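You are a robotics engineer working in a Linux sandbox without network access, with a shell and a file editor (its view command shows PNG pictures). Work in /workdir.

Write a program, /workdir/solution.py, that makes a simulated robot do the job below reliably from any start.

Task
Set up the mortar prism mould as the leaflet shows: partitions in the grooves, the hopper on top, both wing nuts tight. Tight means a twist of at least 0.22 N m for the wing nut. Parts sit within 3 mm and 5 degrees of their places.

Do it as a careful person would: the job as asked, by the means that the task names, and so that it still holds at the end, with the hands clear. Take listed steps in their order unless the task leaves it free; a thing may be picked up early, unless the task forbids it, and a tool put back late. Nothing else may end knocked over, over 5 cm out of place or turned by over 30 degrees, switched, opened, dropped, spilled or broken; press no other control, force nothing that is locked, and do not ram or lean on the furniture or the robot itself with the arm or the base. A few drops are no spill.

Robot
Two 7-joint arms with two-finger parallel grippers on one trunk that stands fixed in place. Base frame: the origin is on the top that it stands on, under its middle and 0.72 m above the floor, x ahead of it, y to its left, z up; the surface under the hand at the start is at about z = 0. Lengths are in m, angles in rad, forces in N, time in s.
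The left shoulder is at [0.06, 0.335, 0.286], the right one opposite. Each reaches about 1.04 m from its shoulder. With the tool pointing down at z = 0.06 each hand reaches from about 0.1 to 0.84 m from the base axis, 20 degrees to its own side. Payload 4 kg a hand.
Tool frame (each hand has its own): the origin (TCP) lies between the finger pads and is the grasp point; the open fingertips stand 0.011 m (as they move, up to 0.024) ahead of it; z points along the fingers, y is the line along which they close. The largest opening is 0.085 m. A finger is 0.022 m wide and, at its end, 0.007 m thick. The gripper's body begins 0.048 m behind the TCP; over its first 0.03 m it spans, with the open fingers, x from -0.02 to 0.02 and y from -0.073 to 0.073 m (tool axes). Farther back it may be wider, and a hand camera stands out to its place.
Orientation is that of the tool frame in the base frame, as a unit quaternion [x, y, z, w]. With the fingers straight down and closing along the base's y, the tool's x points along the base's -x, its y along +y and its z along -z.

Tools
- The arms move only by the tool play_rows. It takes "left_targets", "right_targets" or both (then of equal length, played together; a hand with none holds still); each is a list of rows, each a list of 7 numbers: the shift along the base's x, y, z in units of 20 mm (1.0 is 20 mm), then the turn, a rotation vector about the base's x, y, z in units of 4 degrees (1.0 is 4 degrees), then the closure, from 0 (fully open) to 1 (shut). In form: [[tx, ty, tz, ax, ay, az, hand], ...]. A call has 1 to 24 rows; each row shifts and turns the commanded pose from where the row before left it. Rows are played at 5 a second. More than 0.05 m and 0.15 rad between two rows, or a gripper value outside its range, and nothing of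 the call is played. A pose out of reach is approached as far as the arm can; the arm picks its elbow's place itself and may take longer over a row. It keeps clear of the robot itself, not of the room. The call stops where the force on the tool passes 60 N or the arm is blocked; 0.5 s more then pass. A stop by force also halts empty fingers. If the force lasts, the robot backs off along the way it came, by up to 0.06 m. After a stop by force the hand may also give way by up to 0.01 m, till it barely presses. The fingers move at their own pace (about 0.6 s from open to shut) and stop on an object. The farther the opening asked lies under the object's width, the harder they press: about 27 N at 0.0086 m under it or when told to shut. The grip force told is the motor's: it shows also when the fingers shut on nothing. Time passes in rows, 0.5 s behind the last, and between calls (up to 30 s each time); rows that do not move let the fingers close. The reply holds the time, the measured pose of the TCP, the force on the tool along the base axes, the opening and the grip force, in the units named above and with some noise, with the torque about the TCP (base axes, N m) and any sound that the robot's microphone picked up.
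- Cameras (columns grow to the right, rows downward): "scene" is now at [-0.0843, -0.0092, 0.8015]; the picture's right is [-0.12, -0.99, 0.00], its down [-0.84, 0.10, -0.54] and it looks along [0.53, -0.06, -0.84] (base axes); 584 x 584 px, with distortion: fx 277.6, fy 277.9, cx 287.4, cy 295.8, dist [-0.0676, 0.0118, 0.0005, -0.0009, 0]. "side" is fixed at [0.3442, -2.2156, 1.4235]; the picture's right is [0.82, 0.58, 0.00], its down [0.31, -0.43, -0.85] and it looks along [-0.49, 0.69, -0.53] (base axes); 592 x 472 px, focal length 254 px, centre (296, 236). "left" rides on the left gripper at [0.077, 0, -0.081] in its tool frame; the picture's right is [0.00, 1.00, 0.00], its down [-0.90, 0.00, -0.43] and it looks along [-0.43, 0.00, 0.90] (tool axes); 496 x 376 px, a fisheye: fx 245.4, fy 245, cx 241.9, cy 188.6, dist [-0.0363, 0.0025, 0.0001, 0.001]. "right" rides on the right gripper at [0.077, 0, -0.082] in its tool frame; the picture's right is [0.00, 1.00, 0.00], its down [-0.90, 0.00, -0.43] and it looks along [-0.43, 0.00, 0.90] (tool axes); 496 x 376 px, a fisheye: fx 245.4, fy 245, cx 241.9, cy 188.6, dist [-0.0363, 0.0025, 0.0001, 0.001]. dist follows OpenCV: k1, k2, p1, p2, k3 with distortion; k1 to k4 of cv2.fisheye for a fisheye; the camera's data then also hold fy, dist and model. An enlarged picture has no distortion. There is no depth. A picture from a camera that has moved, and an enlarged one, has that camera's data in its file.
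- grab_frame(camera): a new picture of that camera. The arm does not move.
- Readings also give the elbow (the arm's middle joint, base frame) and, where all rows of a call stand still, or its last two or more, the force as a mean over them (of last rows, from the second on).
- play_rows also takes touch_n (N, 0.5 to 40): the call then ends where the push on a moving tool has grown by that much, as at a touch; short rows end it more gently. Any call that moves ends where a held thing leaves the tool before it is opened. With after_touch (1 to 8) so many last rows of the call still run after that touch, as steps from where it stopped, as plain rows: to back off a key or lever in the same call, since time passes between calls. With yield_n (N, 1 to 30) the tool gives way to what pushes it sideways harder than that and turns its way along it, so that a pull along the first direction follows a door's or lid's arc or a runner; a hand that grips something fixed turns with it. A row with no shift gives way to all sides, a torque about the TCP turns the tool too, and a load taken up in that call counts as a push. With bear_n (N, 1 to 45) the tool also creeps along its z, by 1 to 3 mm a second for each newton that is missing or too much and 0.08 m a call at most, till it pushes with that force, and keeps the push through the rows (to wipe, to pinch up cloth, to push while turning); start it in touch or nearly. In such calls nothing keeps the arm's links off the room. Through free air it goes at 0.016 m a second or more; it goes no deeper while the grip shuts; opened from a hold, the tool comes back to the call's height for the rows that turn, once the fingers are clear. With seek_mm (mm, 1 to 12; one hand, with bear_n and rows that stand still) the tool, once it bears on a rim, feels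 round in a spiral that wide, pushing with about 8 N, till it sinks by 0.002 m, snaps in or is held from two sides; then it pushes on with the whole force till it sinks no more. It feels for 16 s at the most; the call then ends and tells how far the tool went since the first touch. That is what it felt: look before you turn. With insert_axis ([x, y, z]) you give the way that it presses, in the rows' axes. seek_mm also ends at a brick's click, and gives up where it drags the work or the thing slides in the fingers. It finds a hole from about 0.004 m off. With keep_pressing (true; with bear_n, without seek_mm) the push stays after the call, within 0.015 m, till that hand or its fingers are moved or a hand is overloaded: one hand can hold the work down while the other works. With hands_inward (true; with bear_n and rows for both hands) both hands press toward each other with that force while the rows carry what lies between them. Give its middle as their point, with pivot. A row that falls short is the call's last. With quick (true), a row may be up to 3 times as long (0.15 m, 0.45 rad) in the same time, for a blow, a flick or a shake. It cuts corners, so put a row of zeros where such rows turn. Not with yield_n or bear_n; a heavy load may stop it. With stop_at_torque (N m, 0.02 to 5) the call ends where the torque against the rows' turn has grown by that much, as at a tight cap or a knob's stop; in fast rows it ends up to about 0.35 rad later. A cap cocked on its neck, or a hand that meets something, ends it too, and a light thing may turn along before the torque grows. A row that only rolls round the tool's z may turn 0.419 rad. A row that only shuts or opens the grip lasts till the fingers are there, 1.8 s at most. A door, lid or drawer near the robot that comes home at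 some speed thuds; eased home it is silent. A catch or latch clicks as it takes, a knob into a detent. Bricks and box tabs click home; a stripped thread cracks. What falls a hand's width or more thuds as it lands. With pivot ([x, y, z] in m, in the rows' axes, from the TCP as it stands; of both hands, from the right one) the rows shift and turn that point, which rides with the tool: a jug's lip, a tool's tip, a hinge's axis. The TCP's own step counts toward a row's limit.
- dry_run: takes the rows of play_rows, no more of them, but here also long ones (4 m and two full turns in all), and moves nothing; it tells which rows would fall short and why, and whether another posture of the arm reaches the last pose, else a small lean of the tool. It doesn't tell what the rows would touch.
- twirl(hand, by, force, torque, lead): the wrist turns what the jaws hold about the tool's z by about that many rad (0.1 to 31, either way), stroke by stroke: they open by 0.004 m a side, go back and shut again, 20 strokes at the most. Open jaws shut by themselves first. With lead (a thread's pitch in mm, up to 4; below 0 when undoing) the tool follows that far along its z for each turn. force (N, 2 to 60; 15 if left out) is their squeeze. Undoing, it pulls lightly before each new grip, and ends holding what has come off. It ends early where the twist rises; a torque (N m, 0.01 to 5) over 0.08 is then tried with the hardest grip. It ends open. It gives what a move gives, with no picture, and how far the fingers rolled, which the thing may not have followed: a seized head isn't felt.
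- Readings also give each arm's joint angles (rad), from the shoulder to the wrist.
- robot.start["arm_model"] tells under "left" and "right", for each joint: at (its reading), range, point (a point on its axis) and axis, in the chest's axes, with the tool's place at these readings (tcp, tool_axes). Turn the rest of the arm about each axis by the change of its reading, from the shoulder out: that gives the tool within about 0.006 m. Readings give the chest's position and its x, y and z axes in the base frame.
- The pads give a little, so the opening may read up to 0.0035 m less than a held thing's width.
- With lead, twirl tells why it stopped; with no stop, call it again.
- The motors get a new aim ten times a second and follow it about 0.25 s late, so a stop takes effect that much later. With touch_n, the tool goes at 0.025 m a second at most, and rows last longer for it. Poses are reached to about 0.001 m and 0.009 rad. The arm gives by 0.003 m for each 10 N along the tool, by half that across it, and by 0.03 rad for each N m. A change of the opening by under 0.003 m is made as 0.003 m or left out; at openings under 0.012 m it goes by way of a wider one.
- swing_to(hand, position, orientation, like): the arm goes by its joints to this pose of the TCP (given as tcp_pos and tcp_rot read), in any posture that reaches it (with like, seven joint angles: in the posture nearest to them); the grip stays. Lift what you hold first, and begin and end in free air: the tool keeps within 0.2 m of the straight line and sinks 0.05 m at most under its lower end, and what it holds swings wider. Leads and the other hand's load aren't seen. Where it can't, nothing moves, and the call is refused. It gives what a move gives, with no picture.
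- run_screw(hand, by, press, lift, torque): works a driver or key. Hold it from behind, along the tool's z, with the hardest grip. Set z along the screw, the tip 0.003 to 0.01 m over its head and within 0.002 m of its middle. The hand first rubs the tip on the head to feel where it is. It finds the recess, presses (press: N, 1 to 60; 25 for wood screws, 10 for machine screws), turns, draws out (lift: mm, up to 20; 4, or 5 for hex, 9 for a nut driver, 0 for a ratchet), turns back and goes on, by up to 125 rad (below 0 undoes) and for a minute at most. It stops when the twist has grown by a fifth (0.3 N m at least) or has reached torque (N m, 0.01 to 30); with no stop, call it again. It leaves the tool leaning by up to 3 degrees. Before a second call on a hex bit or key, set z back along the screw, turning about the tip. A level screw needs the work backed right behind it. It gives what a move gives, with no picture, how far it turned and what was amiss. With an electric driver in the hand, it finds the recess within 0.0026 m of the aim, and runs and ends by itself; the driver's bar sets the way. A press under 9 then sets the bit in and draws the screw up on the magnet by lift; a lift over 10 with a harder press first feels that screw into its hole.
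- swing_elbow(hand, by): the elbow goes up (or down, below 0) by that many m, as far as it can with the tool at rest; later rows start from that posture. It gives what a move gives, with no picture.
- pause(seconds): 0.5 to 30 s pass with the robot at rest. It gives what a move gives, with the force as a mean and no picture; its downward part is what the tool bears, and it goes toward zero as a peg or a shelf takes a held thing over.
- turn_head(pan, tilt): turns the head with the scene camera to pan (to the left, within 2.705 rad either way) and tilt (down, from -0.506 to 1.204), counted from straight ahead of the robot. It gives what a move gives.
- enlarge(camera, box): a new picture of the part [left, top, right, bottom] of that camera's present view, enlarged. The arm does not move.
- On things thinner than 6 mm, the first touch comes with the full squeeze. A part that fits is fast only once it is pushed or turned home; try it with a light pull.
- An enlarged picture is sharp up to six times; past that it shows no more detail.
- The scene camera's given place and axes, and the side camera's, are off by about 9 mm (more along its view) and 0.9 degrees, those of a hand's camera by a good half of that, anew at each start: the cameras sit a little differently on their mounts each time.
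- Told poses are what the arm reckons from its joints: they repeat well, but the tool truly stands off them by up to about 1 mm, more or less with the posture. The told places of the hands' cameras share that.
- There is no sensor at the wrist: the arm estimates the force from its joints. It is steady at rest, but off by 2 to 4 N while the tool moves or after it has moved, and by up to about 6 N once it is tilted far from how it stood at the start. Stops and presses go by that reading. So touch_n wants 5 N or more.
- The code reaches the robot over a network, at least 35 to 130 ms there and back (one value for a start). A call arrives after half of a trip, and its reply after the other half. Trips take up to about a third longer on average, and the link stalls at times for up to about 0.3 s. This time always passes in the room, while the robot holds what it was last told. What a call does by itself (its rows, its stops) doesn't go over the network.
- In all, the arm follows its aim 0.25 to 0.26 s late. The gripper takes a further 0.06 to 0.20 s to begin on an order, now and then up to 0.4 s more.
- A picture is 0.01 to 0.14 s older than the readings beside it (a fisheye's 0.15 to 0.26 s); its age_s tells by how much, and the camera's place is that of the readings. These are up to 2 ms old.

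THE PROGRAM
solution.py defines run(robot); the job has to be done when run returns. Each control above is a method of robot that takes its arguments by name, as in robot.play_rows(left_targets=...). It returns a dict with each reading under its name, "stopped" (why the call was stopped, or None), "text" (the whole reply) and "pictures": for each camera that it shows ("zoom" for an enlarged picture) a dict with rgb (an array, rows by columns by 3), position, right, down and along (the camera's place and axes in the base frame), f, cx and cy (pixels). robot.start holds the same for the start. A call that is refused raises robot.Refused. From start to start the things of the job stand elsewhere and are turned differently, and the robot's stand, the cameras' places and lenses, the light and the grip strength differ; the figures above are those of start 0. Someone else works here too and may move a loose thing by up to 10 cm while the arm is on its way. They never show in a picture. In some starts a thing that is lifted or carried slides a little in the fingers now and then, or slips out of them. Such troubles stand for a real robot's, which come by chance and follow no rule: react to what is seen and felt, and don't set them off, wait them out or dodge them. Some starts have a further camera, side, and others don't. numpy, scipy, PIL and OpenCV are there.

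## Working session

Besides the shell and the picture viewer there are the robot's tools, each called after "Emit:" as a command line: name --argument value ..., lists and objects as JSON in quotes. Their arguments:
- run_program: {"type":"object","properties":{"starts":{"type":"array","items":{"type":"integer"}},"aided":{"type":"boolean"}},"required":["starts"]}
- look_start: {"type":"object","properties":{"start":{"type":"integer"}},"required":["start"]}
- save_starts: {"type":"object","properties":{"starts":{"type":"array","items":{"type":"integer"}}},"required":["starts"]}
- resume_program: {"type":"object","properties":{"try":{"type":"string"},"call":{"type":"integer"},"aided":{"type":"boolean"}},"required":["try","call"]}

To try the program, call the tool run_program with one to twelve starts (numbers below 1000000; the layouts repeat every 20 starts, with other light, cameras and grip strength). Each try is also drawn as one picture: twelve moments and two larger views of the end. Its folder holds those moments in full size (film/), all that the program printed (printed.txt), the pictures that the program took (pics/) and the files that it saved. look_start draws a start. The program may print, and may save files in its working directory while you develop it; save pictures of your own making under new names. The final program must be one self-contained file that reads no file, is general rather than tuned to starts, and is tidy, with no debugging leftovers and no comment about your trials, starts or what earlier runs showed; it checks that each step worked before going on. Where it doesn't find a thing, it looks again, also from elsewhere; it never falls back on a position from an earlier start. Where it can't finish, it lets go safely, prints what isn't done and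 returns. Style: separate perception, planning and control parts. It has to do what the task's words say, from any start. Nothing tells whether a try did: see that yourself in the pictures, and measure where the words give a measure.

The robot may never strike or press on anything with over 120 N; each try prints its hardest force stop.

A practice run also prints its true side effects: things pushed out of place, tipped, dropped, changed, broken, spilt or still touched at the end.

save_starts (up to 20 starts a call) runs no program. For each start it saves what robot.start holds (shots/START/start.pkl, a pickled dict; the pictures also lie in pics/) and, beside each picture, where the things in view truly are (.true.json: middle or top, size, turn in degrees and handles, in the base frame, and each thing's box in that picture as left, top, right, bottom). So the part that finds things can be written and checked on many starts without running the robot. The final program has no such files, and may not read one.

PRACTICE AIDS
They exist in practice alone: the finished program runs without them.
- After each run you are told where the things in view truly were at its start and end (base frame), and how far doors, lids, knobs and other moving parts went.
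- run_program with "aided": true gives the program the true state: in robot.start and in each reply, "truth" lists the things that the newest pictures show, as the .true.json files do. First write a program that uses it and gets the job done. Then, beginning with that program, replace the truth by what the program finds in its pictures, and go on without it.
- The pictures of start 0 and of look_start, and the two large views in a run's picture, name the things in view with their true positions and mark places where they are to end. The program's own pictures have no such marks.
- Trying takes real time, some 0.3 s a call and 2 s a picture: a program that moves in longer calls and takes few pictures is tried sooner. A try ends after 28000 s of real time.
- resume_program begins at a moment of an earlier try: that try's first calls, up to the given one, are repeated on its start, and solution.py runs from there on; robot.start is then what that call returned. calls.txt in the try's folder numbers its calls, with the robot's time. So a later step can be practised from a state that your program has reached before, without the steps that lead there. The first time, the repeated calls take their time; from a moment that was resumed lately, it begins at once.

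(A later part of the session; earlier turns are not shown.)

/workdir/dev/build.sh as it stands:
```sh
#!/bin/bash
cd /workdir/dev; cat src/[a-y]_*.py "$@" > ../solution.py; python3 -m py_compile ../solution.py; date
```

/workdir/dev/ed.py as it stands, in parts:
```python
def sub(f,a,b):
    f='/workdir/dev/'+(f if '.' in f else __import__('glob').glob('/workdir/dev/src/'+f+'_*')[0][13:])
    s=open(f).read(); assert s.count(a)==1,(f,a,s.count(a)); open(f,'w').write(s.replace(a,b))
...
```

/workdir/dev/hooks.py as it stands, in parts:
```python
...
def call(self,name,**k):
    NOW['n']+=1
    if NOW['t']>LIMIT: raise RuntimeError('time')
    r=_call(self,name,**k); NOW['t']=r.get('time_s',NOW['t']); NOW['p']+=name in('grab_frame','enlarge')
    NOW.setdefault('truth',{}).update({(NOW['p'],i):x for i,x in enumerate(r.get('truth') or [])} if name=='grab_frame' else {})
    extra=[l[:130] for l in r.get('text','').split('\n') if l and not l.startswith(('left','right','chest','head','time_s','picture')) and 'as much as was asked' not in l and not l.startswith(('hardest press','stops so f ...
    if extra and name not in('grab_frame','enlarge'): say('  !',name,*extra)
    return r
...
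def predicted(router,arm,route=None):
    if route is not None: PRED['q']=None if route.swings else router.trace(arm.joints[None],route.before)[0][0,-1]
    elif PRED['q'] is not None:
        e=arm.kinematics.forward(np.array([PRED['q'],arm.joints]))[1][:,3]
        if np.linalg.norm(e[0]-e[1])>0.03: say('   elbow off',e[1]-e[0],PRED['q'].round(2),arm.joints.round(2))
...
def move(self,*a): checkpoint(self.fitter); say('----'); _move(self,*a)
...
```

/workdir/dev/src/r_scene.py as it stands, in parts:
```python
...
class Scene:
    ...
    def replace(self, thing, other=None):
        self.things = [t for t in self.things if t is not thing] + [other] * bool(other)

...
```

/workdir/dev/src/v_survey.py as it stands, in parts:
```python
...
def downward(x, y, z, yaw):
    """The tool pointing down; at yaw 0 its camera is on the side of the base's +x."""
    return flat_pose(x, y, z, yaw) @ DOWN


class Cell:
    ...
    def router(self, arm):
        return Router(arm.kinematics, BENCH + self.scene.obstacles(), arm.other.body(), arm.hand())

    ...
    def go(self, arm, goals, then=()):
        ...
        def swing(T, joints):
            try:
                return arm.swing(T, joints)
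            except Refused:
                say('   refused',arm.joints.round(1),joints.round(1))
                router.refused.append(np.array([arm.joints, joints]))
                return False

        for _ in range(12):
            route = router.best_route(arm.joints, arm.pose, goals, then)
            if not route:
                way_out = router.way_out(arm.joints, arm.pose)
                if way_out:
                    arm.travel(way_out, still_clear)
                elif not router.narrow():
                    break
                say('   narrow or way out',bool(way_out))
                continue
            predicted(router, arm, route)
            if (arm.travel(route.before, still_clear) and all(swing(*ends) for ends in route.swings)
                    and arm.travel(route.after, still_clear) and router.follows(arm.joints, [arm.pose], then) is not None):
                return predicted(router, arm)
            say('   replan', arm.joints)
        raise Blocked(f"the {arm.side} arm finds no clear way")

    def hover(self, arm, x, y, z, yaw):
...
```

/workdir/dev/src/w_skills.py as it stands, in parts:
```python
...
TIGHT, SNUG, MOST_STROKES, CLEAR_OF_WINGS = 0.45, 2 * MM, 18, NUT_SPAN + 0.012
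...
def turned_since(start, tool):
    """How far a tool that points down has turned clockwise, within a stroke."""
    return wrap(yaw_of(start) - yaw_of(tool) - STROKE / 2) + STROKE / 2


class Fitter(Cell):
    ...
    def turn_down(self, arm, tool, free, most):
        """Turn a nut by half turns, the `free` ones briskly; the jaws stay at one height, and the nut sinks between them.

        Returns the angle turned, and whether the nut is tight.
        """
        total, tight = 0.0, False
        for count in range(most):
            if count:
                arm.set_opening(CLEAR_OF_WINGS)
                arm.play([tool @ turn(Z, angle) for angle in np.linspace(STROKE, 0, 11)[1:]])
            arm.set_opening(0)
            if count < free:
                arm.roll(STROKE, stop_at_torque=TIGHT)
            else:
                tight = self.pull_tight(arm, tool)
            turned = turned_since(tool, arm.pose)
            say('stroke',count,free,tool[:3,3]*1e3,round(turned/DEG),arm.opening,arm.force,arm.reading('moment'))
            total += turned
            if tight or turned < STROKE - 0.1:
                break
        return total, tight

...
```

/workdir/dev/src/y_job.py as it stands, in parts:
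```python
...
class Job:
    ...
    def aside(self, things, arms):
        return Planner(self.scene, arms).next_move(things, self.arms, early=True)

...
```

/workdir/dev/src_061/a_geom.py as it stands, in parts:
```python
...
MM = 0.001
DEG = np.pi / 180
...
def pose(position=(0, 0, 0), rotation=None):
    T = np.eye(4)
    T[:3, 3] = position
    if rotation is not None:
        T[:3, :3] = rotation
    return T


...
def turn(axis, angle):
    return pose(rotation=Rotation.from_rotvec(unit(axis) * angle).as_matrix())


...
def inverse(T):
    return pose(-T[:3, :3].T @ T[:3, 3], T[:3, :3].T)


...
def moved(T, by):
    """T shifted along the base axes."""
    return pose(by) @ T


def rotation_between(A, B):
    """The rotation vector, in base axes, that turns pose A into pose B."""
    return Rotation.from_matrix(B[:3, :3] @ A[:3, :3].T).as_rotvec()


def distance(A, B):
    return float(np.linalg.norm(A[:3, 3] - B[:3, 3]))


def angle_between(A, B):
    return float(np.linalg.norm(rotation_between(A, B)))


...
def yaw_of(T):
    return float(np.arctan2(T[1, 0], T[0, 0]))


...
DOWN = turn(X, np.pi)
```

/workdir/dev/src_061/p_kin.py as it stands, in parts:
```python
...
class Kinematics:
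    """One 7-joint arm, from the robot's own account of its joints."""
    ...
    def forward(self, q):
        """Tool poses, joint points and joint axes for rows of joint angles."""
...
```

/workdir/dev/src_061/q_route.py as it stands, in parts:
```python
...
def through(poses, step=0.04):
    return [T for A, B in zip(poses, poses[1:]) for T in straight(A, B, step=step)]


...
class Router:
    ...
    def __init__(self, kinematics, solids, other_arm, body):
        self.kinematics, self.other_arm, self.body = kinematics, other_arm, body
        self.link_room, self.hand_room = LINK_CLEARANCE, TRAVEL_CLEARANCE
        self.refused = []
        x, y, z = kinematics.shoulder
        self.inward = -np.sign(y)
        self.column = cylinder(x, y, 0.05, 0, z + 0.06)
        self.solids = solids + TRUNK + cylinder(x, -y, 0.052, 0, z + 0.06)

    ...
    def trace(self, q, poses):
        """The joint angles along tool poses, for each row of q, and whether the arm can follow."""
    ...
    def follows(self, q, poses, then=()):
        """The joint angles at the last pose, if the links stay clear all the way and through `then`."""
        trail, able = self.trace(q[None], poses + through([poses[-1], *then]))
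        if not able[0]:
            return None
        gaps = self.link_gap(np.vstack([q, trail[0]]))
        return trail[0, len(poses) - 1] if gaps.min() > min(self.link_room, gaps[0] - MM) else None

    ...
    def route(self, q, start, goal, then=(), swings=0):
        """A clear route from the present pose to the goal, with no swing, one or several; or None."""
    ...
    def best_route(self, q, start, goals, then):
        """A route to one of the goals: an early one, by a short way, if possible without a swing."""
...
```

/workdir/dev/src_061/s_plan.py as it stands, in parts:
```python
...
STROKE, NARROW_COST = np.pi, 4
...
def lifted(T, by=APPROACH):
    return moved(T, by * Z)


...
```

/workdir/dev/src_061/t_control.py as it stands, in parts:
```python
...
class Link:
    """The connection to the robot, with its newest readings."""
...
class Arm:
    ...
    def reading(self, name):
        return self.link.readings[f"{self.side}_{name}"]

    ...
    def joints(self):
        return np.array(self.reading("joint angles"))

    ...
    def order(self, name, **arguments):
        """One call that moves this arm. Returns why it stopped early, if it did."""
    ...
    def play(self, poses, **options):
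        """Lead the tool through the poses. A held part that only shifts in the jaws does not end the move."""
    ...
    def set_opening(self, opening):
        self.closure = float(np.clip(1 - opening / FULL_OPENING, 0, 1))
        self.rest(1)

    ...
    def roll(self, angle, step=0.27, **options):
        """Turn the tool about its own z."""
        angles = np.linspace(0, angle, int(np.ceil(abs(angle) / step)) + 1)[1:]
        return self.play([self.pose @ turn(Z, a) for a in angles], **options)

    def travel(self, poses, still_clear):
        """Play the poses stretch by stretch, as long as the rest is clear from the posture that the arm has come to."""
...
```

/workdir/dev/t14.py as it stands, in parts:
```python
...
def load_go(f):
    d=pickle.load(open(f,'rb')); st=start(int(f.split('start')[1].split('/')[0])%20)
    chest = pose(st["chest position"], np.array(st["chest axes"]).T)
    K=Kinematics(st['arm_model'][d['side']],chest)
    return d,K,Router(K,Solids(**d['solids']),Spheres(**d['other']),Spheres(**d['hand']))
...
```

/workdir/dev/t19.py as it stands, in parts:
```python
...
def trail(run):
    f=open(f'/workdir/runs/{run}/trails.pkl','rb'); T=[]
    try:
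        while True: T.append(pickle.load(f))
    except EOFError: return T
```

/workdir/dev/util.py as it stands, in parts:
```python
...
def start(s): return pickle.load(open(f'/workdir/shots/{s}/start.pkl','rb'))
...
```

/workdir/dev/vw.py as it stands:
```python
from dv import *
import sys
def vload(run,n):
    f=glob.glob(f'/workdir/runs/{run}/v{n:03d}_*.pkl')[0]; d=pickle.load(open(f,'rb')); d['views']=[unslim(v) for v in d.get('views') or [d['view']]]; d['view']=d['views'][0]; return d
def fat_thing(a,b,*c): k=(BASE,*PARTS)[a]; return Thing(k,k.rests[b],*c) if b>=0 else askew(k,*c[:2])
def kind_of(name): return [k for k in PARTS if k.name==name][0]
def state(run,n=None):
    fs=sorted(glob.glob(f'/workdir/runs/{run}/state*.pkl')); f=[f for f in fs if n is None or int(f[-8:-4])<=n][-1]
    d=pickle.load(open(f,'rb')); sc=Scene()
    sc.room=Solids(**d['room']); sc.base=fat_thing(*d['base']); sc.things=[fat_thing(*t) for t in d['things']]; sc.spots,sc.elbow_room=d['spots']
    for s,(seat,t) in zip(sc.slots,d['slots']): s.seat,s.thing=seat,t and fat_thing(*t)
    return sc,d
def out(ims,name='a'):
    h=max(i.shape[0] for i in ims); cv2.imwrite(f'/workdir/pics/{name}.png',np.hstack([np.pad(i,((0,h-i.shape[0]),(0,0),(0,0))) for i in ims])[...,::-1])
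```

```bash
cd /workdir/dev; cat t19.py | head -40; cat t16.py; cat t14.py; cat src/p_kin.py
```

```text
from t14 import *
def trail(run):
    f=open(f'/workdir/runs/{run}/trails.pkl','rb'); T=[]
    try:
        while True: T.append(pickle.load(f))
    except EOFError: return T
from vw import *
def sload(run,n=None):
    fs=sorted(glob.glob(f'/workdir/runs/{run}/survey*.pkl')); f=fs[0] if n is None else [f for f in fs if int(f[-7:-4])<=n][-1]
    d=pickle.load(open(f,'rb')); d['views']=[unslim(v) for v in d['views']]; d['base']=Thing(BASE,BASE.rests[0],d['base']); d['fixed']=Solids(**d['fixed']); d['wanted']=dict(zip(PARTS,d['wanted'])); return d
def masks(v):
    c=v.colours; im=np.zeros_like(v.rgb)
    for m,col in ((c.bench,(120,90,50)),(c.steel,(90,90,220)),(c.pale,(220,220,255)),(c.red,(255,0,0)),(c.green,(0,200,0)),(c.gold,(255,220,0)),(c.black,(40,0,60))): im[m]=col
    im[~v.clear]//=3; return im
def sheet(vs,k=.6,name='a'):
    rows=[np.hstack([cv2.resize(f(v),None,fx=k,fy=k,interpolation=cv2.INTER_AREA) for v in vs]) for f in (lambda v:v.rgb,masks)]
    return np.vstack(rows)
from t2 import FakeLink
from t7 import desc
def cell_at(run,n=None):
    sc,d=state(run,n); s=int(run.split('start')[1]); import os
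    st=start(s if os.path.exists(f'/workdir/shots/{s}') else s%20); L=FakeLink(st); arms=[Arm(L,h) for h in('left','right')]; arms[0].other,arms[1].other=arms[1],arms[0]
    for a,(e,b,pb) in zip(arms,d['arms']): a.mount.error,a.base_frame,a.parked_body=e,b,Spheres(**pb)
    return sc,arms
def th(t): return t and '%s %s (%.3f %.3f %.3f) %.0f'%(t.kind.name,t.rest.name,*t.place,yaw_of(t.frame)/DEG)
from vw import *
def load_go(f):
    d=pickle.load(open(f,'rb')); st=start(int(f.split('start')[1].split('/')[0])%20)
    chest = pose(st["chest position"], np.array(st["chest axes"]).T)
    K=Kinematics(st['arm_model'][d['side']],chest)
    return d,K,Router(K,Solids(**d['solids']),Spheres(**d['other']),Spheres(**d['hand']))
if __name__=='__main__':
  for f in sys.argv[1:]:
    d,K,R=load_go('/workdir/runs/'+f)
    r=R.best_route(d['q'],d['pose'],d['goals'],d['then'])
    print(f,d['side'],d['q'].round(1),d['pose'][:3,3].round(3),r and (len(r.before),len(r.after)))
    q=d['q']
    for T,q2 in (r.swings if r else ()):
        sw=np.linspace(q,q2,30); tools=K.forward(sw)[0]
        stray=np.linalg.norm(tools[:,:3,3]-np.linspace(tools[0,:3,3],tools[-1,:3,3],30),axis=1).max()
        print('   ->',T[:3,3].round(3),q2.round(1),'stray %.3f sink %.3f tilt %.0f %.0f %.0f margin %.2f'%(stray,tools[[0,-1],2,3].min()-tools[:,2,3].min(),*np.arccos(-np.array([tools[0,2,2],tools[:,2,2].max(),tools[-1,2,2]]))/DEG,K.margin(q2[None])[0]),'gap %.3f'%R.link_gap(sw).min()); q=q2


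# ======================================================================
# Planning: the arms' kinematics, clearances and routes
# ======================================================================


class Kinematics:
    """One 7-joint arm, from the robot's own account of its joints."""

    def __init__(self, model, chest):
        self.at = np.array(model["at"])
        self.limits = np.array(model["range"])
        self.points = apply(chest, model["point"])
        self.axes = unit(np.array(model["axis"]) @ chest[:3, :3].T)
        tool = Rotation.from_matrix(np.array(model["tool_axes"]).T).as_matrix()
        self.tool = chest @ pose(model["tcp"], tool)
        upright, points, axes = (a[0] for a in self.forward(np.zeros((1, 7))))
        self.signs = np.sign(axes[:, 1] + axes[:, 2])
        self.shoulder = np.array([points[0, 0], points[0, 1], points[1, 2]])
        self.upper = points[3, 2] - points[1, 2]
        self.fore = points[5, 2] - points[3, 2]
        self.hand = upright[2, 3] - points[5, 2]
        self.upright = upright[:3, :3]

    def forward(self, q):
        """Tool poses, joint points and joint axes for rows of joint angles."""
        n = len(q)
        R, t = np.tile(np.eye(3), (n, 1, 1)), np.zeros((n, 3))
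        points, axes = np.empty((n, 7, 3)), np.empty((n, 7, 3))
        for j in range(7):
            points[:, j] = R @ self.points[j] + t
            axes[:, j] = R @ self.axes[j]
            K = np.cross(np.eye(3), self.axes[j])
            angle = (q[:, j] - self.at[j])[:, None, None]
            R = R @ (np.eye(3) + np.sin(angle) * K + (1 - np.cos(angle)) * (K @ K))
            t = points[:, j] - R @ self.points[j]
        T = np.tile(np.eye(4), (n, 1, 1))
        T[:, :3, :3] = R @ self.tool[:3, :3]
        T[:, :3, 3] = R @ self.tool[:3, 3] + t
        return T, points, axes

    def settle(self, q, T, steps=4):
        """The least change of the joints q that brings the tool to T, and the error left."""
        q = np.array(q, float)
        for step in range(steps + 1):
            now, points, axes = self.forward(q)
            spin = Rotation.from_matrix(T[..., :3, :3] @ now[:, :3, :3].transpose(0, 2, 1))
            error = np.hstack([T[..., :3, 3] - now[:, :3, 3], spin.as_rotvec()])
            if step == steps:
                return q, np.linalg.norm(error, axis=1)
            J = np.concatenate([np.cross(axes, now[:, None, :3, 3] - points), axes], axis=2)
            gram = J.transpose(0, 2, 1) @ J + 1e-4 * np.eye(6)
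            q += (J @ np.linalg.solve(gram, error[..., None]))[..., 0]

    def margin(self, q):
        """How far the joints are from their nearest limit."""
        return np.minimum(q - self.limits[:, 0], self.limits[:, 1] - q).min(axis=-1)

    def postures(self, T, swivels):
        """Joint angles that reach T with the elbow swung that far from its highest place."""
        to_wrist = T[:3, 3] - self.hand * T[:3, 2] - self.shoulder
        reach = np.linalg.norm(to_wrist)
        bend = (reach ** 2 - self.upper ** 2 - self.fore ** 2) / (2 * self.upper * self.fore)
        if abs(bend) > 0.985:
            return np.empty((0, 7))
        way = to_wrist / reach
        up = unit(Z - way[2] * way)
        along = (reach ** 2 + self.upper ** 2 - self.fore ** 2) / (2 * reach)
        out = np.cos(swivels)[:, None] * up + np.sin(swivels)[:, None] * np.cross(way, up)
        elbow = along * way + np.sqrt(self.upper ** 2 - along ** 2) * out
        upper, fore = unit(elbow), unit(to_wrist - elbow)
        hinge = unit(np.cross(upper, fore))
        first = np.stack([np.cross(hinge, upper), hinge, upper], axis=2)
        second = np.stack([np.cross(hinge, fore), hinge, fore], axis=2)
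        last = second.transpose(0, 2, 1) @ T[:3, :3] @ self.upright.T

        def angles(R, side):
            return np.stack([np.arctan2(side * R[:, 1, 2], side * R[:, 0, 2]),
                             side * np.arccos(np.clip(R[:, 2, 2], -1, 1)),
                             np.arctan2(side * R[:, 2, 1], -side * R[:, 2, 0])], axis=1)

        elbows = np.full((len(swivels), 1), np.arccos(bend))
        q = np.vstack([np.hstack([angles(first, side), elbows, angles(last, 1)]) for side in (1, -1)]) * self.signs
        q = q[self.margin(q) > 0]
        if not len(q):
            return q
        q, error = self.settle(q, T, 3)
        return q[(error < 0.001) & (self.margin(q) > 0)]
```

```bash
cd /workdir/dev; export OMP_NUM_THREADS=1; python3 - <<'E'
from t19 import *
for s in (140,141,143,144,146,147,149,150,151,154,156):
    run=f'062_start{s}'; T=trail(run); st=start(s%20)
    chest = pose(st["chest position"], np.array(st["chest axes"]).T)
    K={h:Kinematics(st['arm_model'][h],chest) for h in('left','right')}
    out=[]
    for side,q,P,ps in T:
        if len(ps)>=10 and distance(P,ps[-1])<0.004 and angle_between(P,ps[-1])>3.0 and P[2,3]<0.115 and rotation_between(P,ps[0])[2]>0:
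            e=K[side].forward(q[None])[1][0,3]
            out.append('%s%.2f/%.2f'%(side[0],e[2],e[1]))
    print(s,' '.join(out))
E
```

```text
140 r0.65/-0.14 r0.68/-0.22 r0.67/-0.20 r0.68/-0.21 r0.68/-0.20 r0.68/-0.21 r0.63/-0.10 r0.63/-0.11 r0.63/-0.10 r0.63/-0.10 r0.62/-0.09 r0.62/-0.09 r0.63/-0.10 r0.62/-0.09 r0.63/-0.18 r0.60/-0.22 r0.69/-0.26 r0.69/-0.32
141 r0.70/-0.27 r0.70/-0.29 r0.70/-0.29 r0.70/-0.29 r0.70/-0.29 r0.70/-0.29 r0.69/-0.27 r0.69/-0.28 r0.69/-0.27 l0.65/0.25 l0.66/0.24 l0.66/0.24 l0.65/0.25 l0.66/0.15 l0.65/0.25 l0.65/0.13 l0.61/0.07
143 r0.69/-0.26 r0.70/-0.30 r0.69/-0.33 r0.69/-0.33 l0.65/0.25 l0.65/0.25 l0.65/0.24 l0.65/0.24 l0.66/0.24 l0.65/0.24 l0.66/0.24 l0.65/0.25 l0.67/0.19 l0.66/0.16 l0.64/0.10 l0.52/0.08 r0.70/-0.29 r0.69/-0.32 r0.69/-0.33
144 l0.64/0.25 l0.65/0.25 l0.65/0.25 l0.65/0.25 l0.64/0.24 r0.64/-0.11 r0.68/-0.22 r0.69/-0.27 r0.69/-0.25 r0.69/-0.29 r0.69/-0.28 r0.69/-0.30 r0.69/-0.32 r0.69/-0.30 r0.68/-0.34 l0.66/0.22 l0.66/0.16 l0.64/0.12
146 r0.67/-0.16 r0.69/-0.26 r0.69/-0.28 r0.69/-0.26 r0.69/-0.27 r0.69/-0.26 r0.69/-0.27 r0.69/-0.28 r0.69/-0.27 r0.61/-0.06 r0.62/-0.08 r0.62/-0.08 r0.62/-0.07 r0.61/-0.07 r0.62/-0.07 r0.62/-0.08 r0.62/-0.08 r0.62/-0.08 r0.63/-0.15 r0.59/-0.17 r0.65/-0.39
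147 l0.51/0.08 l0.49/0.11 l0.64/0.26 l0.64/0.25 l0.64/0.25 l0.65/0.25 l0.65/0.24 l0.63/0.09 l0.60/0.05 l0.52/0.08 l0.55/0.02 l0.53/-0.00 l0.53/-0.01 l0.53/-0.01
149 l0.64/0.45 l0.66/0.42 l0.66/0.41 l0.67/0.40 l0.67/0.40 l0.66/0.42 l0.67/0.40 l0.66/0.42 r0.64/-0.11 r0.64/-0.12 r0.65/-0.14 r0.65/-0.14 r0.65/-0.14 r0.65/-0.13 r0.65/-0.13 r0.65/-0.14 r0.65/-0.14 r0.65/-0.22
150 r0.62/-0.07 r0.63/-0.09 r0.62/-0.09 r0.63/-0.09 r0.62/-0.08 r0.62/-0.08 r0.63/-0.10 r0.63/-0.09 r0.62/-0.08 r0.66/-0.14 r0.68/-0.24 r0.68/-0.24 r0.69/-0.26 r0.69/-0.26 r0.69/-0.27 r0.69/-0.28 r0.69/-0.28 r0.69/-0.27 r0.69/-0.31 r0.68/-0.33 r0.62/-0.21 r0.60/-0.22
151 l0.61/0.48 l0.66/0.40 l0.66/0.40 l0.67/0.40 l0.67/0.40 l0.67/0.40 l0.67/0.38 l0.67/0.38 l0.67/0.38 r0.64/-0.11 r0.65/-0.14 r0.65/-0.14 r0.65/-0.14 r0.65/-0.13 r0.65/-0.14 r0.65/-0.13 r0.65/-0.14 r0.65/-0.14 r0.65/-0.21 r0.64/-0.24 l0.65/0.44
154 l0.66/0.33 l0.66/0.32 l0.66/0.32 l0.66/0.32 l0.66/0.32 l0.65/0.35 l0.66/0.33 l0.66/0.33 r0.67/-0.20 r0.67/-0.20 r0.67/-0.19 r0.67/-0.20 r0.67/-0.20 r0.67/-0.21 r0.67/-0.21 r0.67/-0.28 r0.66/-0.31 l0.68/0.23
156 l0.64/0.25 l0.65/0.25 l0.65/0.25 l0.65/0.25 l0.65/0.24 l0.64/0.25 l0.64/0.25 l0.64/0.25 l0.64/0.25 r0.66/-0.14 r0.69/-0.25 r0.69/-0.30 r0.69/-0.31 r0.69/-0.29 r0.69/-0.29 r0.69/-0.29 r0.69/-0.31 r0.64/-0.44 l0.65/0.22
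```

```bash
cd /workdir/dev; cp -r src src_062; cat > probe_elbow.py <<'E'

def run(robot):
    np.set_printoptions(precision=3,suppress=True,linewidth=200)
    link=Link(robot); arm=Arm(link,'left'); other=Arm(link,'right'); arm.other,other.other=other,arm
    other.move(moved(other.pose,(0,-0.3,0)))
    def show(t): print(t,np.array(arm.reading('elbow')),arm.joints.round(2),(arm.pose[:3,3]*1e3).round(1),link.readings['time_s'])
    def elbow(by):
        try:
            r=link.call('swing_elbow',hand='left',by=by); show('elbow %.2f'%by); print('   ',r['stopped'],[l for l in r['text'].split('\n') if not l.startswith(('left','right','chest','head','time'))])
        except Refused as e: print(e)
    tool=downward(0.282,0.035,0.2,YAW)
    arm.move(tool); show('there')
    for fwd,back in ((0.13,0.32),(0.13,0.13),(0.2,0.2)):
        for i in range(3):
            arm.roll(STROKE,fwd); show('fwd %.2f'%fwd)
            arm.roll(-STROKE,back); show('back %.2f'%back)
        elbow(0.2)
    elbow(0.05); elbow(-0.15); elbow(0.03); elbow(0.3)
YAW=0
def say(*a): pass
E
export OMP_NUM_THREADS=1; python3 - <<'E'
from t19 import *
T=trail('062_start141')
for side,q,P,ps in T:
    if len(ps)>=10 and distance(P,ps[-1])<0.004 and angle_between(P,ps[-1])>2.5 and P[2,3]<0.115 and side=='left':
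        print(q.round(2),round(yaw_of(P@inverse(DOWN))/DEG),len(ps))
E
```

```text
[ 1.39  0.48  0.64  2.06 -0.43  0.73 -1.28] 46 12
[ 0.43  0.54 -0.68  2.03  0.5   0.75  0.93] -134 12
[ 1.82  0.93  1.51  2.08 -1.02  1.22 -0.67] 47 12
[ 0.52  0.49 -0.55  2.05  0.42  0.7   1.  ] -134 12
[ 1.78  0.74  1.29  2.08 -0.87  1.01 -0.84] 46 12
[ 1.79  0.77  1.31  2.06 -0.88  1.03 -0.83] 46 12
[ 0.5   0.51 -0.61  2.04  0.48  0.74  0.91] -133 12
[ 1.79  0.75  1.26  2.05 -0.84  1.   -0.88] 45 12
[ 1.41  0.48  0.66  2.07 -0.44  0.73 -1.46] 56 12
[ 0.43  0.53 -0.68  2.03  0.5   0.74  0.74] -124 12
[ 1.82  0.94  1.51  2.07 -1.02  1.23 -0.86] 57 12
[ 1.77  0.76  1.28  2.05 -0.86  1.02 -1.02] 55 24
[ 1.27  0.46  0.43  2.04 -0.26  0.71  1.47] -123 12
[ 1.85  1.07  1.61  2.01 -1.05  1.4  -0.85] 56 24
[ 1.86  1.    1.55  2.03 -1.    1.31 -0.49] 32 21
[ 1.85  1.1   1.7   2.12 -1.14  1.4  -0.7 ] 55 24
[ 1.86  1.07  1.67  2.12 -1.12  1.36 -0.32] 33 19
[ 1.86  1.07  1.68  2.12 -1.12  1.36 -0.32] 33 21
[ 1.86  1.07  1.68  2.12 -1.12  1.36 -0.32] 33 21
[ 1.86  1.07  1.68  2.12 -1.12  1.36 -0.32] 33 21
[ 1.86  1.07  1.68  2.12 -1.12  1.36 -0.32] 33 21
[ 1.86  1.07  1.68  2.12 -1.12  1.36 -0.32] 33 21
[ 1.86  1.07  1.68  2.12 -1.12  1.36 -0.32] 33 21
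[ 1.86  1.07  1.68  2.12 -1.12  1.36 -0.32] 33 21
[ 1.86  1.07  1.68  2.12 -1.12  1.36 -0.32] 33 21
[ 1.86  1.07  1.68  2.12 -1.12  1.36 -0.32] 33 21
[ 1.86  1.07  1.68  2.12 -1.12  1.36 -0.32] 33 21
[ 1.86  1.07  1.68  2.12 -1.12  1.36 -0.32] 33 21
[ 1.39  0.48  0.64  2.06 -0.42  0.73 -1.2 ] 41 12
[ 0.42  0.54 -0.69  2.03  0.5   0.75  1.01] -139 12
[ 1.82  0.92  1.5   2.08 -1.01  1.22 -0.59] 41 24
[ 1.47  0.5   0.74  2.07 -0.48  0.74  1.99] -139 12
[ 1.86  0.9   1.47  2.06 -0.97  1.18 -0.66] 40 24
[ 1.81  1.15  1.72  2.08 -1.13  1.49 -0.43] 41 24
[ 1.69  0.66  1.15  2.08 -0.78  0.92  2.33] -139 12
[ 1.83  1.17  1.74  2.06 -1.13  1.51 -0.45] 40 24
[ 1.84  1.11  1.68  2.07 -1.1   1.44 -0.06] 17 21
[ 1.86  1.09  1.67  2.07 -1.11  1.4  -0.5 ] 41 24
[ 1.86  1.08  1.66  2.08 -1.1   1.39 -0.25] 26 20
[ 1.86  1.08  1.66  2.08 -1.1   1.39 -0.25] 26 23
[ 1.86  1.08  1.66  2.07 -1.1   1.39 -0.26] 26 23
[ 1.86  1.08  1.66  2.07 -1.1   1.39 -0.26] 26 23
[ 1.86  1.08  1.66  2.07 -1.1   1.39 -0.26] 26 23
[ 1.86  1.08  1.66  2.07 -1.09  1.39 -0.26] 26 23
[ 1.86  1.08  1.66  2.07 -1.09  1.39 -0.26] 26 23
[ 1.86  1.08  1.66  2.07 -1.09  1.39 -0.26] 26 23
[ 1.86  1.08  1.66  2.07 -1.09  1.39 -0.26] 26 23
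[ 1.86  1.08  1.66  2.07 -1.09  1.39 -0.26] 26 23
[ 1.86  1.08  1.66  2.07 -1.09  1.39 -0.26] 26 23
[ 1.86  1.08  1.66  2.07 -1.09  1.39 -0.26] 26 23
```

```bash
cd /workdir/dev; cat > probe_elbow.py <<'E'

def run(robot):
    np.set_printoptions(precision=3,suppress=True,linewidth=200)
    link=Link(robot); arm=Arm(link,'left'); other=Arm(link,'right'); arm.other,other.other=other,arm
    other.move(moved(other.pose,(0,-0.3,0)))
    def show(t): print(t,np.array(arm.reading('elbow')),arm.joints.round(2),(arm.pose[:3,3]*1e3).round(1),round(yaw_of(arm.pose@inverse(DOWN))/DEG),link.readings['time_s'],link.readings.get('stopped'))
    def elbow(by):
        try:
            r=link.call('swing_elbow',hand='left',by=by); show('elbow %.2f'%by); print('   ',[l for l in r['text'].split('\n') if not l.startswith(('left','right','chest','head','time'))])
        except Refused as e: print(e)
    tool=downward(0.282,0.035,0.12,46*DEG)
    arm.move(lifted(tool,0.1)); show('there')
    arm.swing(lifted(tool,0.1),np.array([1.39,0.48,0.64,2.06,-0.43,0.73,-1.28])); arm.move(lifted(tool,0.05)); show('there')
    for i in range(2):
        arm.roll(STROKE,0.13); show('fwd')
        arm.roll(-STROKE,0.32); show('back')
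    elbow(0.2); elbow(0.05)
    arm.move(lifted(tool,0.05)); show('there')
    for i in range(2):
        arm.roll(STROKE,0.13); show('fwd'); elbow(0.2)
        arm.roll(-STROKE,0.32); show('back'); elbow(0.2)
    for i in range(3):
        arm.roll(STROKE,0.13); show('fwd')
        q=arm.joints; q[6]-=STROKE
        try: arm.swing(lifted(tool,0.05),q); show('swung')
        except Refused as e: print(e); arm.roll(-STROKE,0.32); show('back')
    elbow(-0.1); elbow(0.03); elbow(0.3)
def say(*a): pass
E
./build.sh probe_elbow.py
```

```text
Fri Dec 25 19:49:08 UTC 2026
```

Emit:
run_program --starts '[141]' --aided true

```text
start 141: the program ran to its end; ended at 116 s after 35 calls; force stops 0; side effects: none; picture: runs/063_start141/film.png
truly, at the start (base frame, m): partition plate middle [0.288, 0.318, 0.025], turned 0.0 degrees; partition plate middle [0.221, 0.254, 0.025], turned -14.0 degrees; partition plate middle [0.223, 0.391, 0.02], turned -163.0 degrees; partition plate middle [0.419, 0.209, 0.023], turned -16.0 degrees; grooved end plate middle [0.288, 0.142, 0.025], turned -90.0 degrees; grooved end plate middle [0.288, 0.098, 0.025], turned -90.0 degrees; filling hopper middle [0.356, -0.428, 0.014], turned 176.0 degrees; clamp sleeve middle [0.41, 0.149, 0.013], turned 68.0 degrees; clamp sleeve middle [0.456, 0.129, 0.013], turned -154.0 degrees; wing nut middle [0.432, 0.003, 0.009], turned 96.0 degrees; wing nut middle [0.439, -0.069, 0.009], turned -108.0 degrees; leaflet middle [0.597, -0.042, 0.133], turned -90.0 degrees
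truly, at the end (base frame, m): partition plate middle [0.288, 0.318, 0.025], turned 0.0 degrees; partition plate middle [0.221, 0.254, 0.025], turned -14.0 degrees; partition plate middle [0.223, 0.391, 0.02], turned -163.0 degrees; partition plate middle [0.419, 0.209, 0.023], turned -16.0 degrees; grooved end plate middle [0.288, 0.142, 0.025], turned -90.0 degrees; grooved end plate middle [0.288, 0.098, 0.025], turned -90.0 degrees; filling hopper middle [0.356, -0.428, 0.014], turned 176.0 degrees; clamp sleeve middle [0.41, 0.149, 0.013], turned 68.0 degrees; clamp sleeve middle [0.456, 0.129, 0.013], turned -154.0 degrees; wing nut middle [0.432, 0.003, 0.009], turned 96.0 degrees; wing nut middle [0.439, -0.069, 0.009], turned -108.0 degrees; leaflet middle [0.597, -0.042, 0.133], turned -90.0 degrees; steel roller middle [0.401, -0.555, 0.021], turned -90.0 degrees; steel roller middle [0.245, -0.555, 0.021], turned -90.0 degrees; steel roller middle [0.401, -0.617, 0.021], turned -90.0 degrees; steel roller middle [0.245, -0.617, 0.021], turned -90.0 degrees
8.4 None
back [-0.02   0.041  0.581] [ 1.88  0.78  1.56  2.01 -0.84  1.25 -0.8 ] [281.2  34.5 170.7] 46 21.3 None
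fwd [0.082 0.18  0.679] [ 1.47  0.36  0.7   1.99 -0.29  0.88  1.72] [280.9  34.2 170.6] -134 27.4 None
back [-0.026  0.026  0.564] [ 1.88  0.83  1.62  2.   -0.87  1.3  -0.77] [280.5  34.  170.7] 47 30.6 None
elbow 0.20 [0.087 0.186 0.68 ] [ 1.43  0.35  0.64  1.99 -0.26  0.88 -1.46] [281.   34.1 170.7] 46 33.2 None
    []
elbow 0.05 [0.12  0.213 0.686] [ 1.14  0.31  0.26  1.98 -0.09  0.85 -1.64] [281.   34.1 170.7] 46 34.8 None
    []
there [0.124 0.211 0.684] [ 1.12  0.32  0.26  1.97 -0.1   0.87 -1.61] [282.   35.1 169.6] 46 35.6 None
fwd [0.191 0.256 0.679] [ 0.56  0.37 -0.48  1.94  0.22  0.89  1.18] [281.7  34.5 169.8] -134 41.7 None
elbow 0.20 [0.149 0.228 0.684] [ 0.89  0.33 -0.04  1.96  0.02  0.87  1.39] [282.2  34.7 169.9] -134 43.3 None
    []
back [-0.013  0.046  0.588] [ 1.86  0.75  1.51  1.99 -0.8   1.23 -0.85] [281.6  35.  169.9] 47 46.4 None
elbow 0.20 [0.12  0.206 0.683] [ 1.16  0.33  0.3   1.96 -0.12  0.87 -1.61] [282.   35.1 169.3] 46 49.4 None
    []
fwd [0.188 0.254 0.679] [ 0.57  0.37 -0.45  1.94  0.2   0.89  1.2 ] [282.3  35.  169.4] -134 55.5 None
elbow 0.20 [0.188 0.254 0.679] [ 0.57  0.37 -0.45  1.94  0.2   0.89  1.2 ] [282.3  34.9 169.3] -133 56.4 None
    []
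back [0.004 0.073 0.614] [ 1.83  0.66  1.39  1.98 -0.72  1.15 -0.94] [282.4  34.9 169.8] 47 59.4 None
elbow 0.20 [0.102 0.189 0.68 ] [ 1.32  0.35  0.52  1.97 -0.22  0.89 -1.49] [282.3  34.8 169.1] 46 61.8 None
    []
fwd [0.165 0.24  0.683] [ 0.75  0.34 -0.22  1.95  0.09  0.87  1.32] [281.7  35.1 169.3] -134 67.9 None
swung [0.161 0.241 0.684] [ 0.76  0.33 -0.2   1.96  0.08  0.86 -1.81] [282.2  34.5 170. ] 46 77.7 None
fwd [0.262 0.297 0.653] [ 0.2   0.52 -1.02  1.94  0.54  0.98  0.86] [281.5  34.9 170.4] -134 83.8 None
swung [0.266 0.298 0.651] [ 0.19  0.53 -1.04  1.95  0.55  0.98 -2.3 ] [281.8  35.2 170. ] 46 93.7 None
fwd [0.43  0.312 0.485] [ 0.08  1.09 -1.73  1.94  1.07  1.53  0.28] [282.1  35.2 168.9] -134 99.8 None
swung [0.412 0.319 0.517] [ 0.07  1.   -1.64  1.94  1.02  1.44 -2.79] [281.6  35.  169.8] 46 109.4 None
elbow -0.10 [0.458 0.287 0.415] [ 0.14  1.27 -1.91  1.94  1.17  1.76 -2.98] [281.5  34.8 169.7] 46 110.9 None
    []
elbow 0.03 [0.448 0.299 0.445] [ 0.11  1.2  -1.83  1.94  1.13  1.66 -2.93] [281.7  34.9 169.8] 46 112.0 None
    []
elbow 0.30 [0.166 0.244 0.684] [ 0.72  0.33 -0.26  1.96  0.11  0.86 -1.84] [281.6  35.  169.9] 46 115.8 None
    []
```

```bash
cd /workdir/dev; export OMP_NUM_THREADS=1; python3 t14.py 062_start147/go0836.pkl 062_start147/go0873.pkl; awk '$1+0>=795 && $1+0<=840' ../runs/062_start147/log.txt | cut -c1-170
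```

```text
062_start147/go0836.pkl right [ 2.4 -0.8  1.4  2.2  0.8  1.2  0.1] [ 0.331 -0.218  0.177] (1, 1)
   -> [ 0.332 -0.219  0.2  ] [ 2.4 -0.8  1.3  2.2  0.8  1.3  0.1] stray 0.000 sink 0.000 tilt 0 0 0 margin 0.38 gap 0.050
062_start147/go0873.pkl right [ 2.4 -0.8  1.4  2.2  0.8  1.2  0.1] [ 0.332 -0.22   0.177] (1, 1)
   -> [ 0.332 -0.219  0.2  ] [ 2.4 -0.8  1.3  2.2  0.8  1.3  0.1] stray 0.000 sink 0.000 tilt 0 0 0 margin 0.38 gap 0.050
 799 p163 1293s   mould [-0.  -0.4 -0.   0.   0.  -0.1] 
 799 p163 1293s   misfit wing nut [ 1.1322  0.4408 -0.1969] 0.6
 799 p163 1293s   seated? wing nut 0.95 137
 802 p163 1301s   swing right [ 0.3314 -0.2185  0.1999] [ 2.4 -0.8  1.4  2.2  0.8  1.3  0.1]
 803 p163 1302s    replan [ 2.436 -0.801  1.428  2.19   0.84   1.244  0.093]
 805 p163 1304s   swing right [ 0.3314 -0.2191  0.1996] [ 2.4 -0.8  1.4  2.2  0.8  1.3  0.1]
 806 p163 1305s    replan [ 2.436 -0.799  1.429  2.19   0.84   1.244  0.091]
 808 p163 1307s   swing right [ 0.3321 -0.2183  0.2005] [ 2.4 -0.8  1.4  2.1  0.8  1.3  0.1]
 809 p163 1308s    replan [ 2.431 -0.794  1.422  2.201  0.845  1.239  0.082]
 811 p163 1310s   swing right [ 0.3322 -0.2194  0.1997] [ 2.4 -0.8  1.4  2.2  0.8  1.3  0.1]
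 812 p163 1311s    replan [ 2.44  -0.805  1.421  2.194  0.845  1.25   0.087]
 814 p163 1313s   swing right [ 0.3321 -0.2191  0.2002] [ 2.4 -0.8  1.4  2.2  0.8  1.3  0.1]
 815 p163 1314s    replan [ 2.436 -0.791  1.422  2.203  0.845  1.236  0.086]
 817 p163 1316s   swing right [ 0.3318 -0.2187  0.1998] [ 2.4 -0.8  1.4  2.2  0.8  1.3  0.1]
 818 p163 1317s    replan [ 2.436 -0.796  1.422  2.201  0.85   1.241  0.082]
 820 p163 1319s   swing right [ 0.3316 -0.2184  0.1998] [ 2.4 -0.8  1.4  2.2  0.8  1.3  0.1]
 821 p163 1320s    replan [ 2.436 -0.803  1.421  2.196  0.848  1.248  0.08 ]
 823 p163 1322s   swing right [ 0.332  -0.219   0.2005] [ 2.4 -0.8  1.4  2.2  0.8  1.3  0.1]
 824 p163 1323s    replan [ 2.438 -0.796  1.426  2.197  0.843  1.239  0.084]
 826 p163 1325s   swing right [ 0.332  -0.2193  0.1996] [ 2.4 -0.8  1.4  2.2  0.8  1.3  0.1]
 827 p163 1326s    replan [ 2.438 -0.798  1.422  2.196  0.845  1.244  0.08 ]
 829 p163 1328s   swing right [ 0.3317 -0.2188  0.1994] [ 2.4 -0.8  1.4  2.2  0.8  1.3  0.1]
 830 p163 1329s    replan [ 2.436 -0.803  1.419  2.196  0.846  1.25   0.08 ]
 832 p163 1332s   swing right [ 0.332  -0.2192  0.2003] [ 2.4 -0.8  1.4  2.2  0.8  1.3  0.1]
 833 p163 1332s    replan [ 2.438 -0.796  1.426  2.197  0.843  1.241  0.082]
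 835 p163 1335s   swing right [ 0.3319 -0.2189  0.2   ] [ 2.4 -0.8  1.4  2.2  0.8  1.3  0.1]
 836 p163 1336s    replan [ 2.436 -0.801  1.419  2.199  0.846  1.246  0.079]
 836 p163 1336s SETBACK Blocked('the right arm finds no clear way')
 839 p163 1339s   swing right [ 0.3315 -0.2188  0.1997] [ 2.4 -0.8  1.4  2.2  0.8  1.3  0.1]
 840 p163 1340s    replan [ 2.429 -0.799  1.422  2.197  0.843  1.239  0.089]
```

```bash
cd /workdir/dev; export OMP_NUM_THREADS=1; cat ed.py; python3 - <<'E'
from t14 import *
import time
for f in ('go0836','go0873','go0910'):
    d,K,R=load_go('/workdir/runs/062_start147/%s.pkl'%f)
    print(R.trace(d['q'][None],through([d['pose'],*d['then']]))[0][0,-1].round(2),K.limits.T.round(2)[1])
    R.refused.append(np.array([d['q']]*2)); t=time.time()
    r=R.best_route(d['q'],d['pose'],d['goals'],d['then'])
    print(time.time()-t,r and (len(r.before),[(T[:3,3].round(2),q.round(1)) for T,q in r.swings],len(r.after)))
E
```

```text
def sub(f,a,b):
    f='/workdir/dev/'+(f if '.' in f else __import__('glob').glob('/workdir/dev/src/'+f+'_*')[0][13:])
    s=open(f).read(); assert s.count(a)==1,(f,a,s.count(a)); open(f,'w').write(s.replace(a,b))
def cut(f,a,b,new):
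    f='/workdir/dev/'+(f if '.' in f else __import__('glob').glob('/workdir/dev/src/'+f+'_*')[0][13:])
    s=open(f).read(); i=s.index(a); j=s.index(b,i) if b else len(s); open(f,'w').write(s[:i]+new+s[j:])
[ 2.96 -0.35  2.53  2.29  0.37  0.59 -2.66] [3.05 2.2  3.05 2.53 3.05 2.04 3.05]
0.8242282867431641 (1, [(array([ 0.33, -0.22,  0.2 ]), array([ 0.4,  0.1,  0. ,  2.1, -0. ,  0.9,  1.1]))], 1)
[ 2.96 -0.35  2.53  2.29  0.37  0.59 -2.66] [3.05 2.2  3.05 2.53 3.05 2.04 3.05]
0.7985868453979492 (1, [(array([ 0.33, -0.22,  0.2 ]), array([ 0.4,  0.1,  0. ,  2.1, -0. ,  0.9,  1.1]))], 1)
[ 2.96 -0.35  2.53  2.29  0.36  0.59 -2.65] [3.05 2.2  3.05 2.53 3.05 2.04 3.05]
0.728299617767334 (1, [(array([ 0.33, -0.22,  0.2 ]), array([ 0.4,  0.1,  0. ,  2.1, -0. ,  0.9,  1.1]))], 1)
```

```bash
cd /workdir/dev; export OMP_NUM_THREADS=1; python3 - <<'E'
from ed import *
sub('v','''            if (arm.travel(route.before, still_clear) and all(swing(*ends) for ends in route.swings)
                    and arm.travel(route.after, still_clear) and router.follows(arm.joints, [arm.pose], then) is not None):
                return predicted(router, arm)
''','''            if (arm.travel(route.before, still_clear) and all(swing(*ends) for ends in route.swings)
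                    and arm.travel(route.after, still_clear)):
                if router.follows(arm.joints, [arm.pose], then) is not None:
                    return predicted(router, arm)
                router.futile.append(np.array([arm.joints] * 2))
''')
sub('v','router.refused.append(np.array([arm.joints, joints]))','router.futile.append(np.array([arm.joints, joints]))')
sub('v','''            if not route:
                way_out''','''            if not route and not arm.free_elbow():
                way_out''')
sub('v','''                say('   narrow or way out',bool(way_out))
                continue
''','''                say('   narrow or way out',bool(way_out))
            if not route:
                continue
''')
s=open('src/q_route.py').read().replace('self.refused','self.futile'); open('src/q_route.py','w').write(s)
sub('t','''        """Turn the tool about its own z."""
        angles = np.linspace(0, angle, int(np.ceil(abs(angle) / step)) + 1)[1:]
        return self.play([self.pose @ turn(Z, a) for a in angles], **options)
''','''        """Turn the tool clockwise about the vertical. The place that it is aimed at stays, even if it is pushed aside."""
        angles, start = np.linspace(0, angle, int(np.ceil(abs(angle) / step)) + 1)[1:], self.pose
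        return self.play([pose(start[:3, 3], turn(Z, -a)[:3, :3] @ start[:3, :3]) for a in angles], **options)

    def free_elbow(self):
        """Raise the elbow if it has wandered to the trunk, as it does when the tool rolls far. Returns whether it rose."""
        x, y, z = self.reading("elbow")
        if np.hypot(x, y) < 0.16:
            self.order("swing_elbow", hand=self.side, by=0.3)
            say('   elbow',(x,y,z),self.reading('elbow'))
        return self.reading("elbow")[2] > z + 0.01
''')
sub('w','''        total, tight = 0.0, False
        for count in range(most):
            if count:
                arm.set_opening(CLEAR_OF_WINGS)
                arm.play([tool @ turn(Z, angle) for angle in np.linspace(STROKE, 0, 11)[1:]])
''','''        total, tight = 0.0, False
        for count in range(most):
            if count:
                arm.set_opening(CLEAR_OF_WINGS)
                arm.free_elbow()
                arm.roll(-turned_since(tool, arm.pose), 0.32)
                arm.free_elbow()
                if distance(tool, arm.pose) > 0.8 * MM or angle_between(tool, arm.pose) > 0.03:
                    arm.move(tool)
''')
E
grep -n "refused\|futile" src/*.py hooks.py t14.py; sed -i 's/R.refused/R.futile/' t1*.py; sed -n '/def go/,/raise Blocked/p' src/v_survey.py
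```

```text
src/q_route.py:88:        self.futile = []
src/q_route.py:156:        if any(np.abs([first, last] - ends)[:, :4].max() < 0.7 for ends in self.futile):
src/q_route.py:161:        if (np.linalg.norm(stray, axis=1).max() > (0.1 if self.futile else 0.17)
src/t_control.py:40:            raise Refused(f"{name} was refused: {refusal}") from None
src/v_survey.py:47:                say('   refused',arm.joints.round(1),joints.round(1))
src/v_survey.py:48:                router.futile.append(np.array([arm.joints, joints]))
src/v_survey.py:67:                router.futile.append(np.array([arm.joints] * 2))
    def go(self, arm, goals, then=()):
        """Travel to one of the goals, from which the arm can go on through `then`."""
        router = self.router(arm)

        def still_clear(poses):
            return router.follows(arm.joints, poses) is not None

        def swing(T, joints):
            try:
                return arm.swing(T, joints)
            except Refused:
                say('   refused',arm.joints.round(1),joints.round(1))
                router.futile.append(np.array([arm.joints, joints]))
                return False

        for _ in range(12):
            route = router.best_route(arm.joints, arm.pose, goals, then)
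            if not route and not arm.free_elbow():
                way_out = router.way_out(arm.joints, arm.pose)
                if way_out:
                    arm.travel(way_out, still_clear)
                elif not router.narrow():
                    break
                say('   narrow or way out',bool(way_out))
            if not route:
                continue
            predicted(router, arm, route)
            if (arm.travel(route.before, still_clear) and all(swing(*ends) for ends in route.swings)
                    and arm.travel(route.after, still_clear)):
                if router.follows(arm.joints, [arm.pose], then) is not None:
                    return predicted(router, arm)
                router.futile.append(np.array([arm.joints] * 2))
            say('   replan', arm.joints)
        raise Blocked(f"the {arm.side} arm finds no clear way")
```

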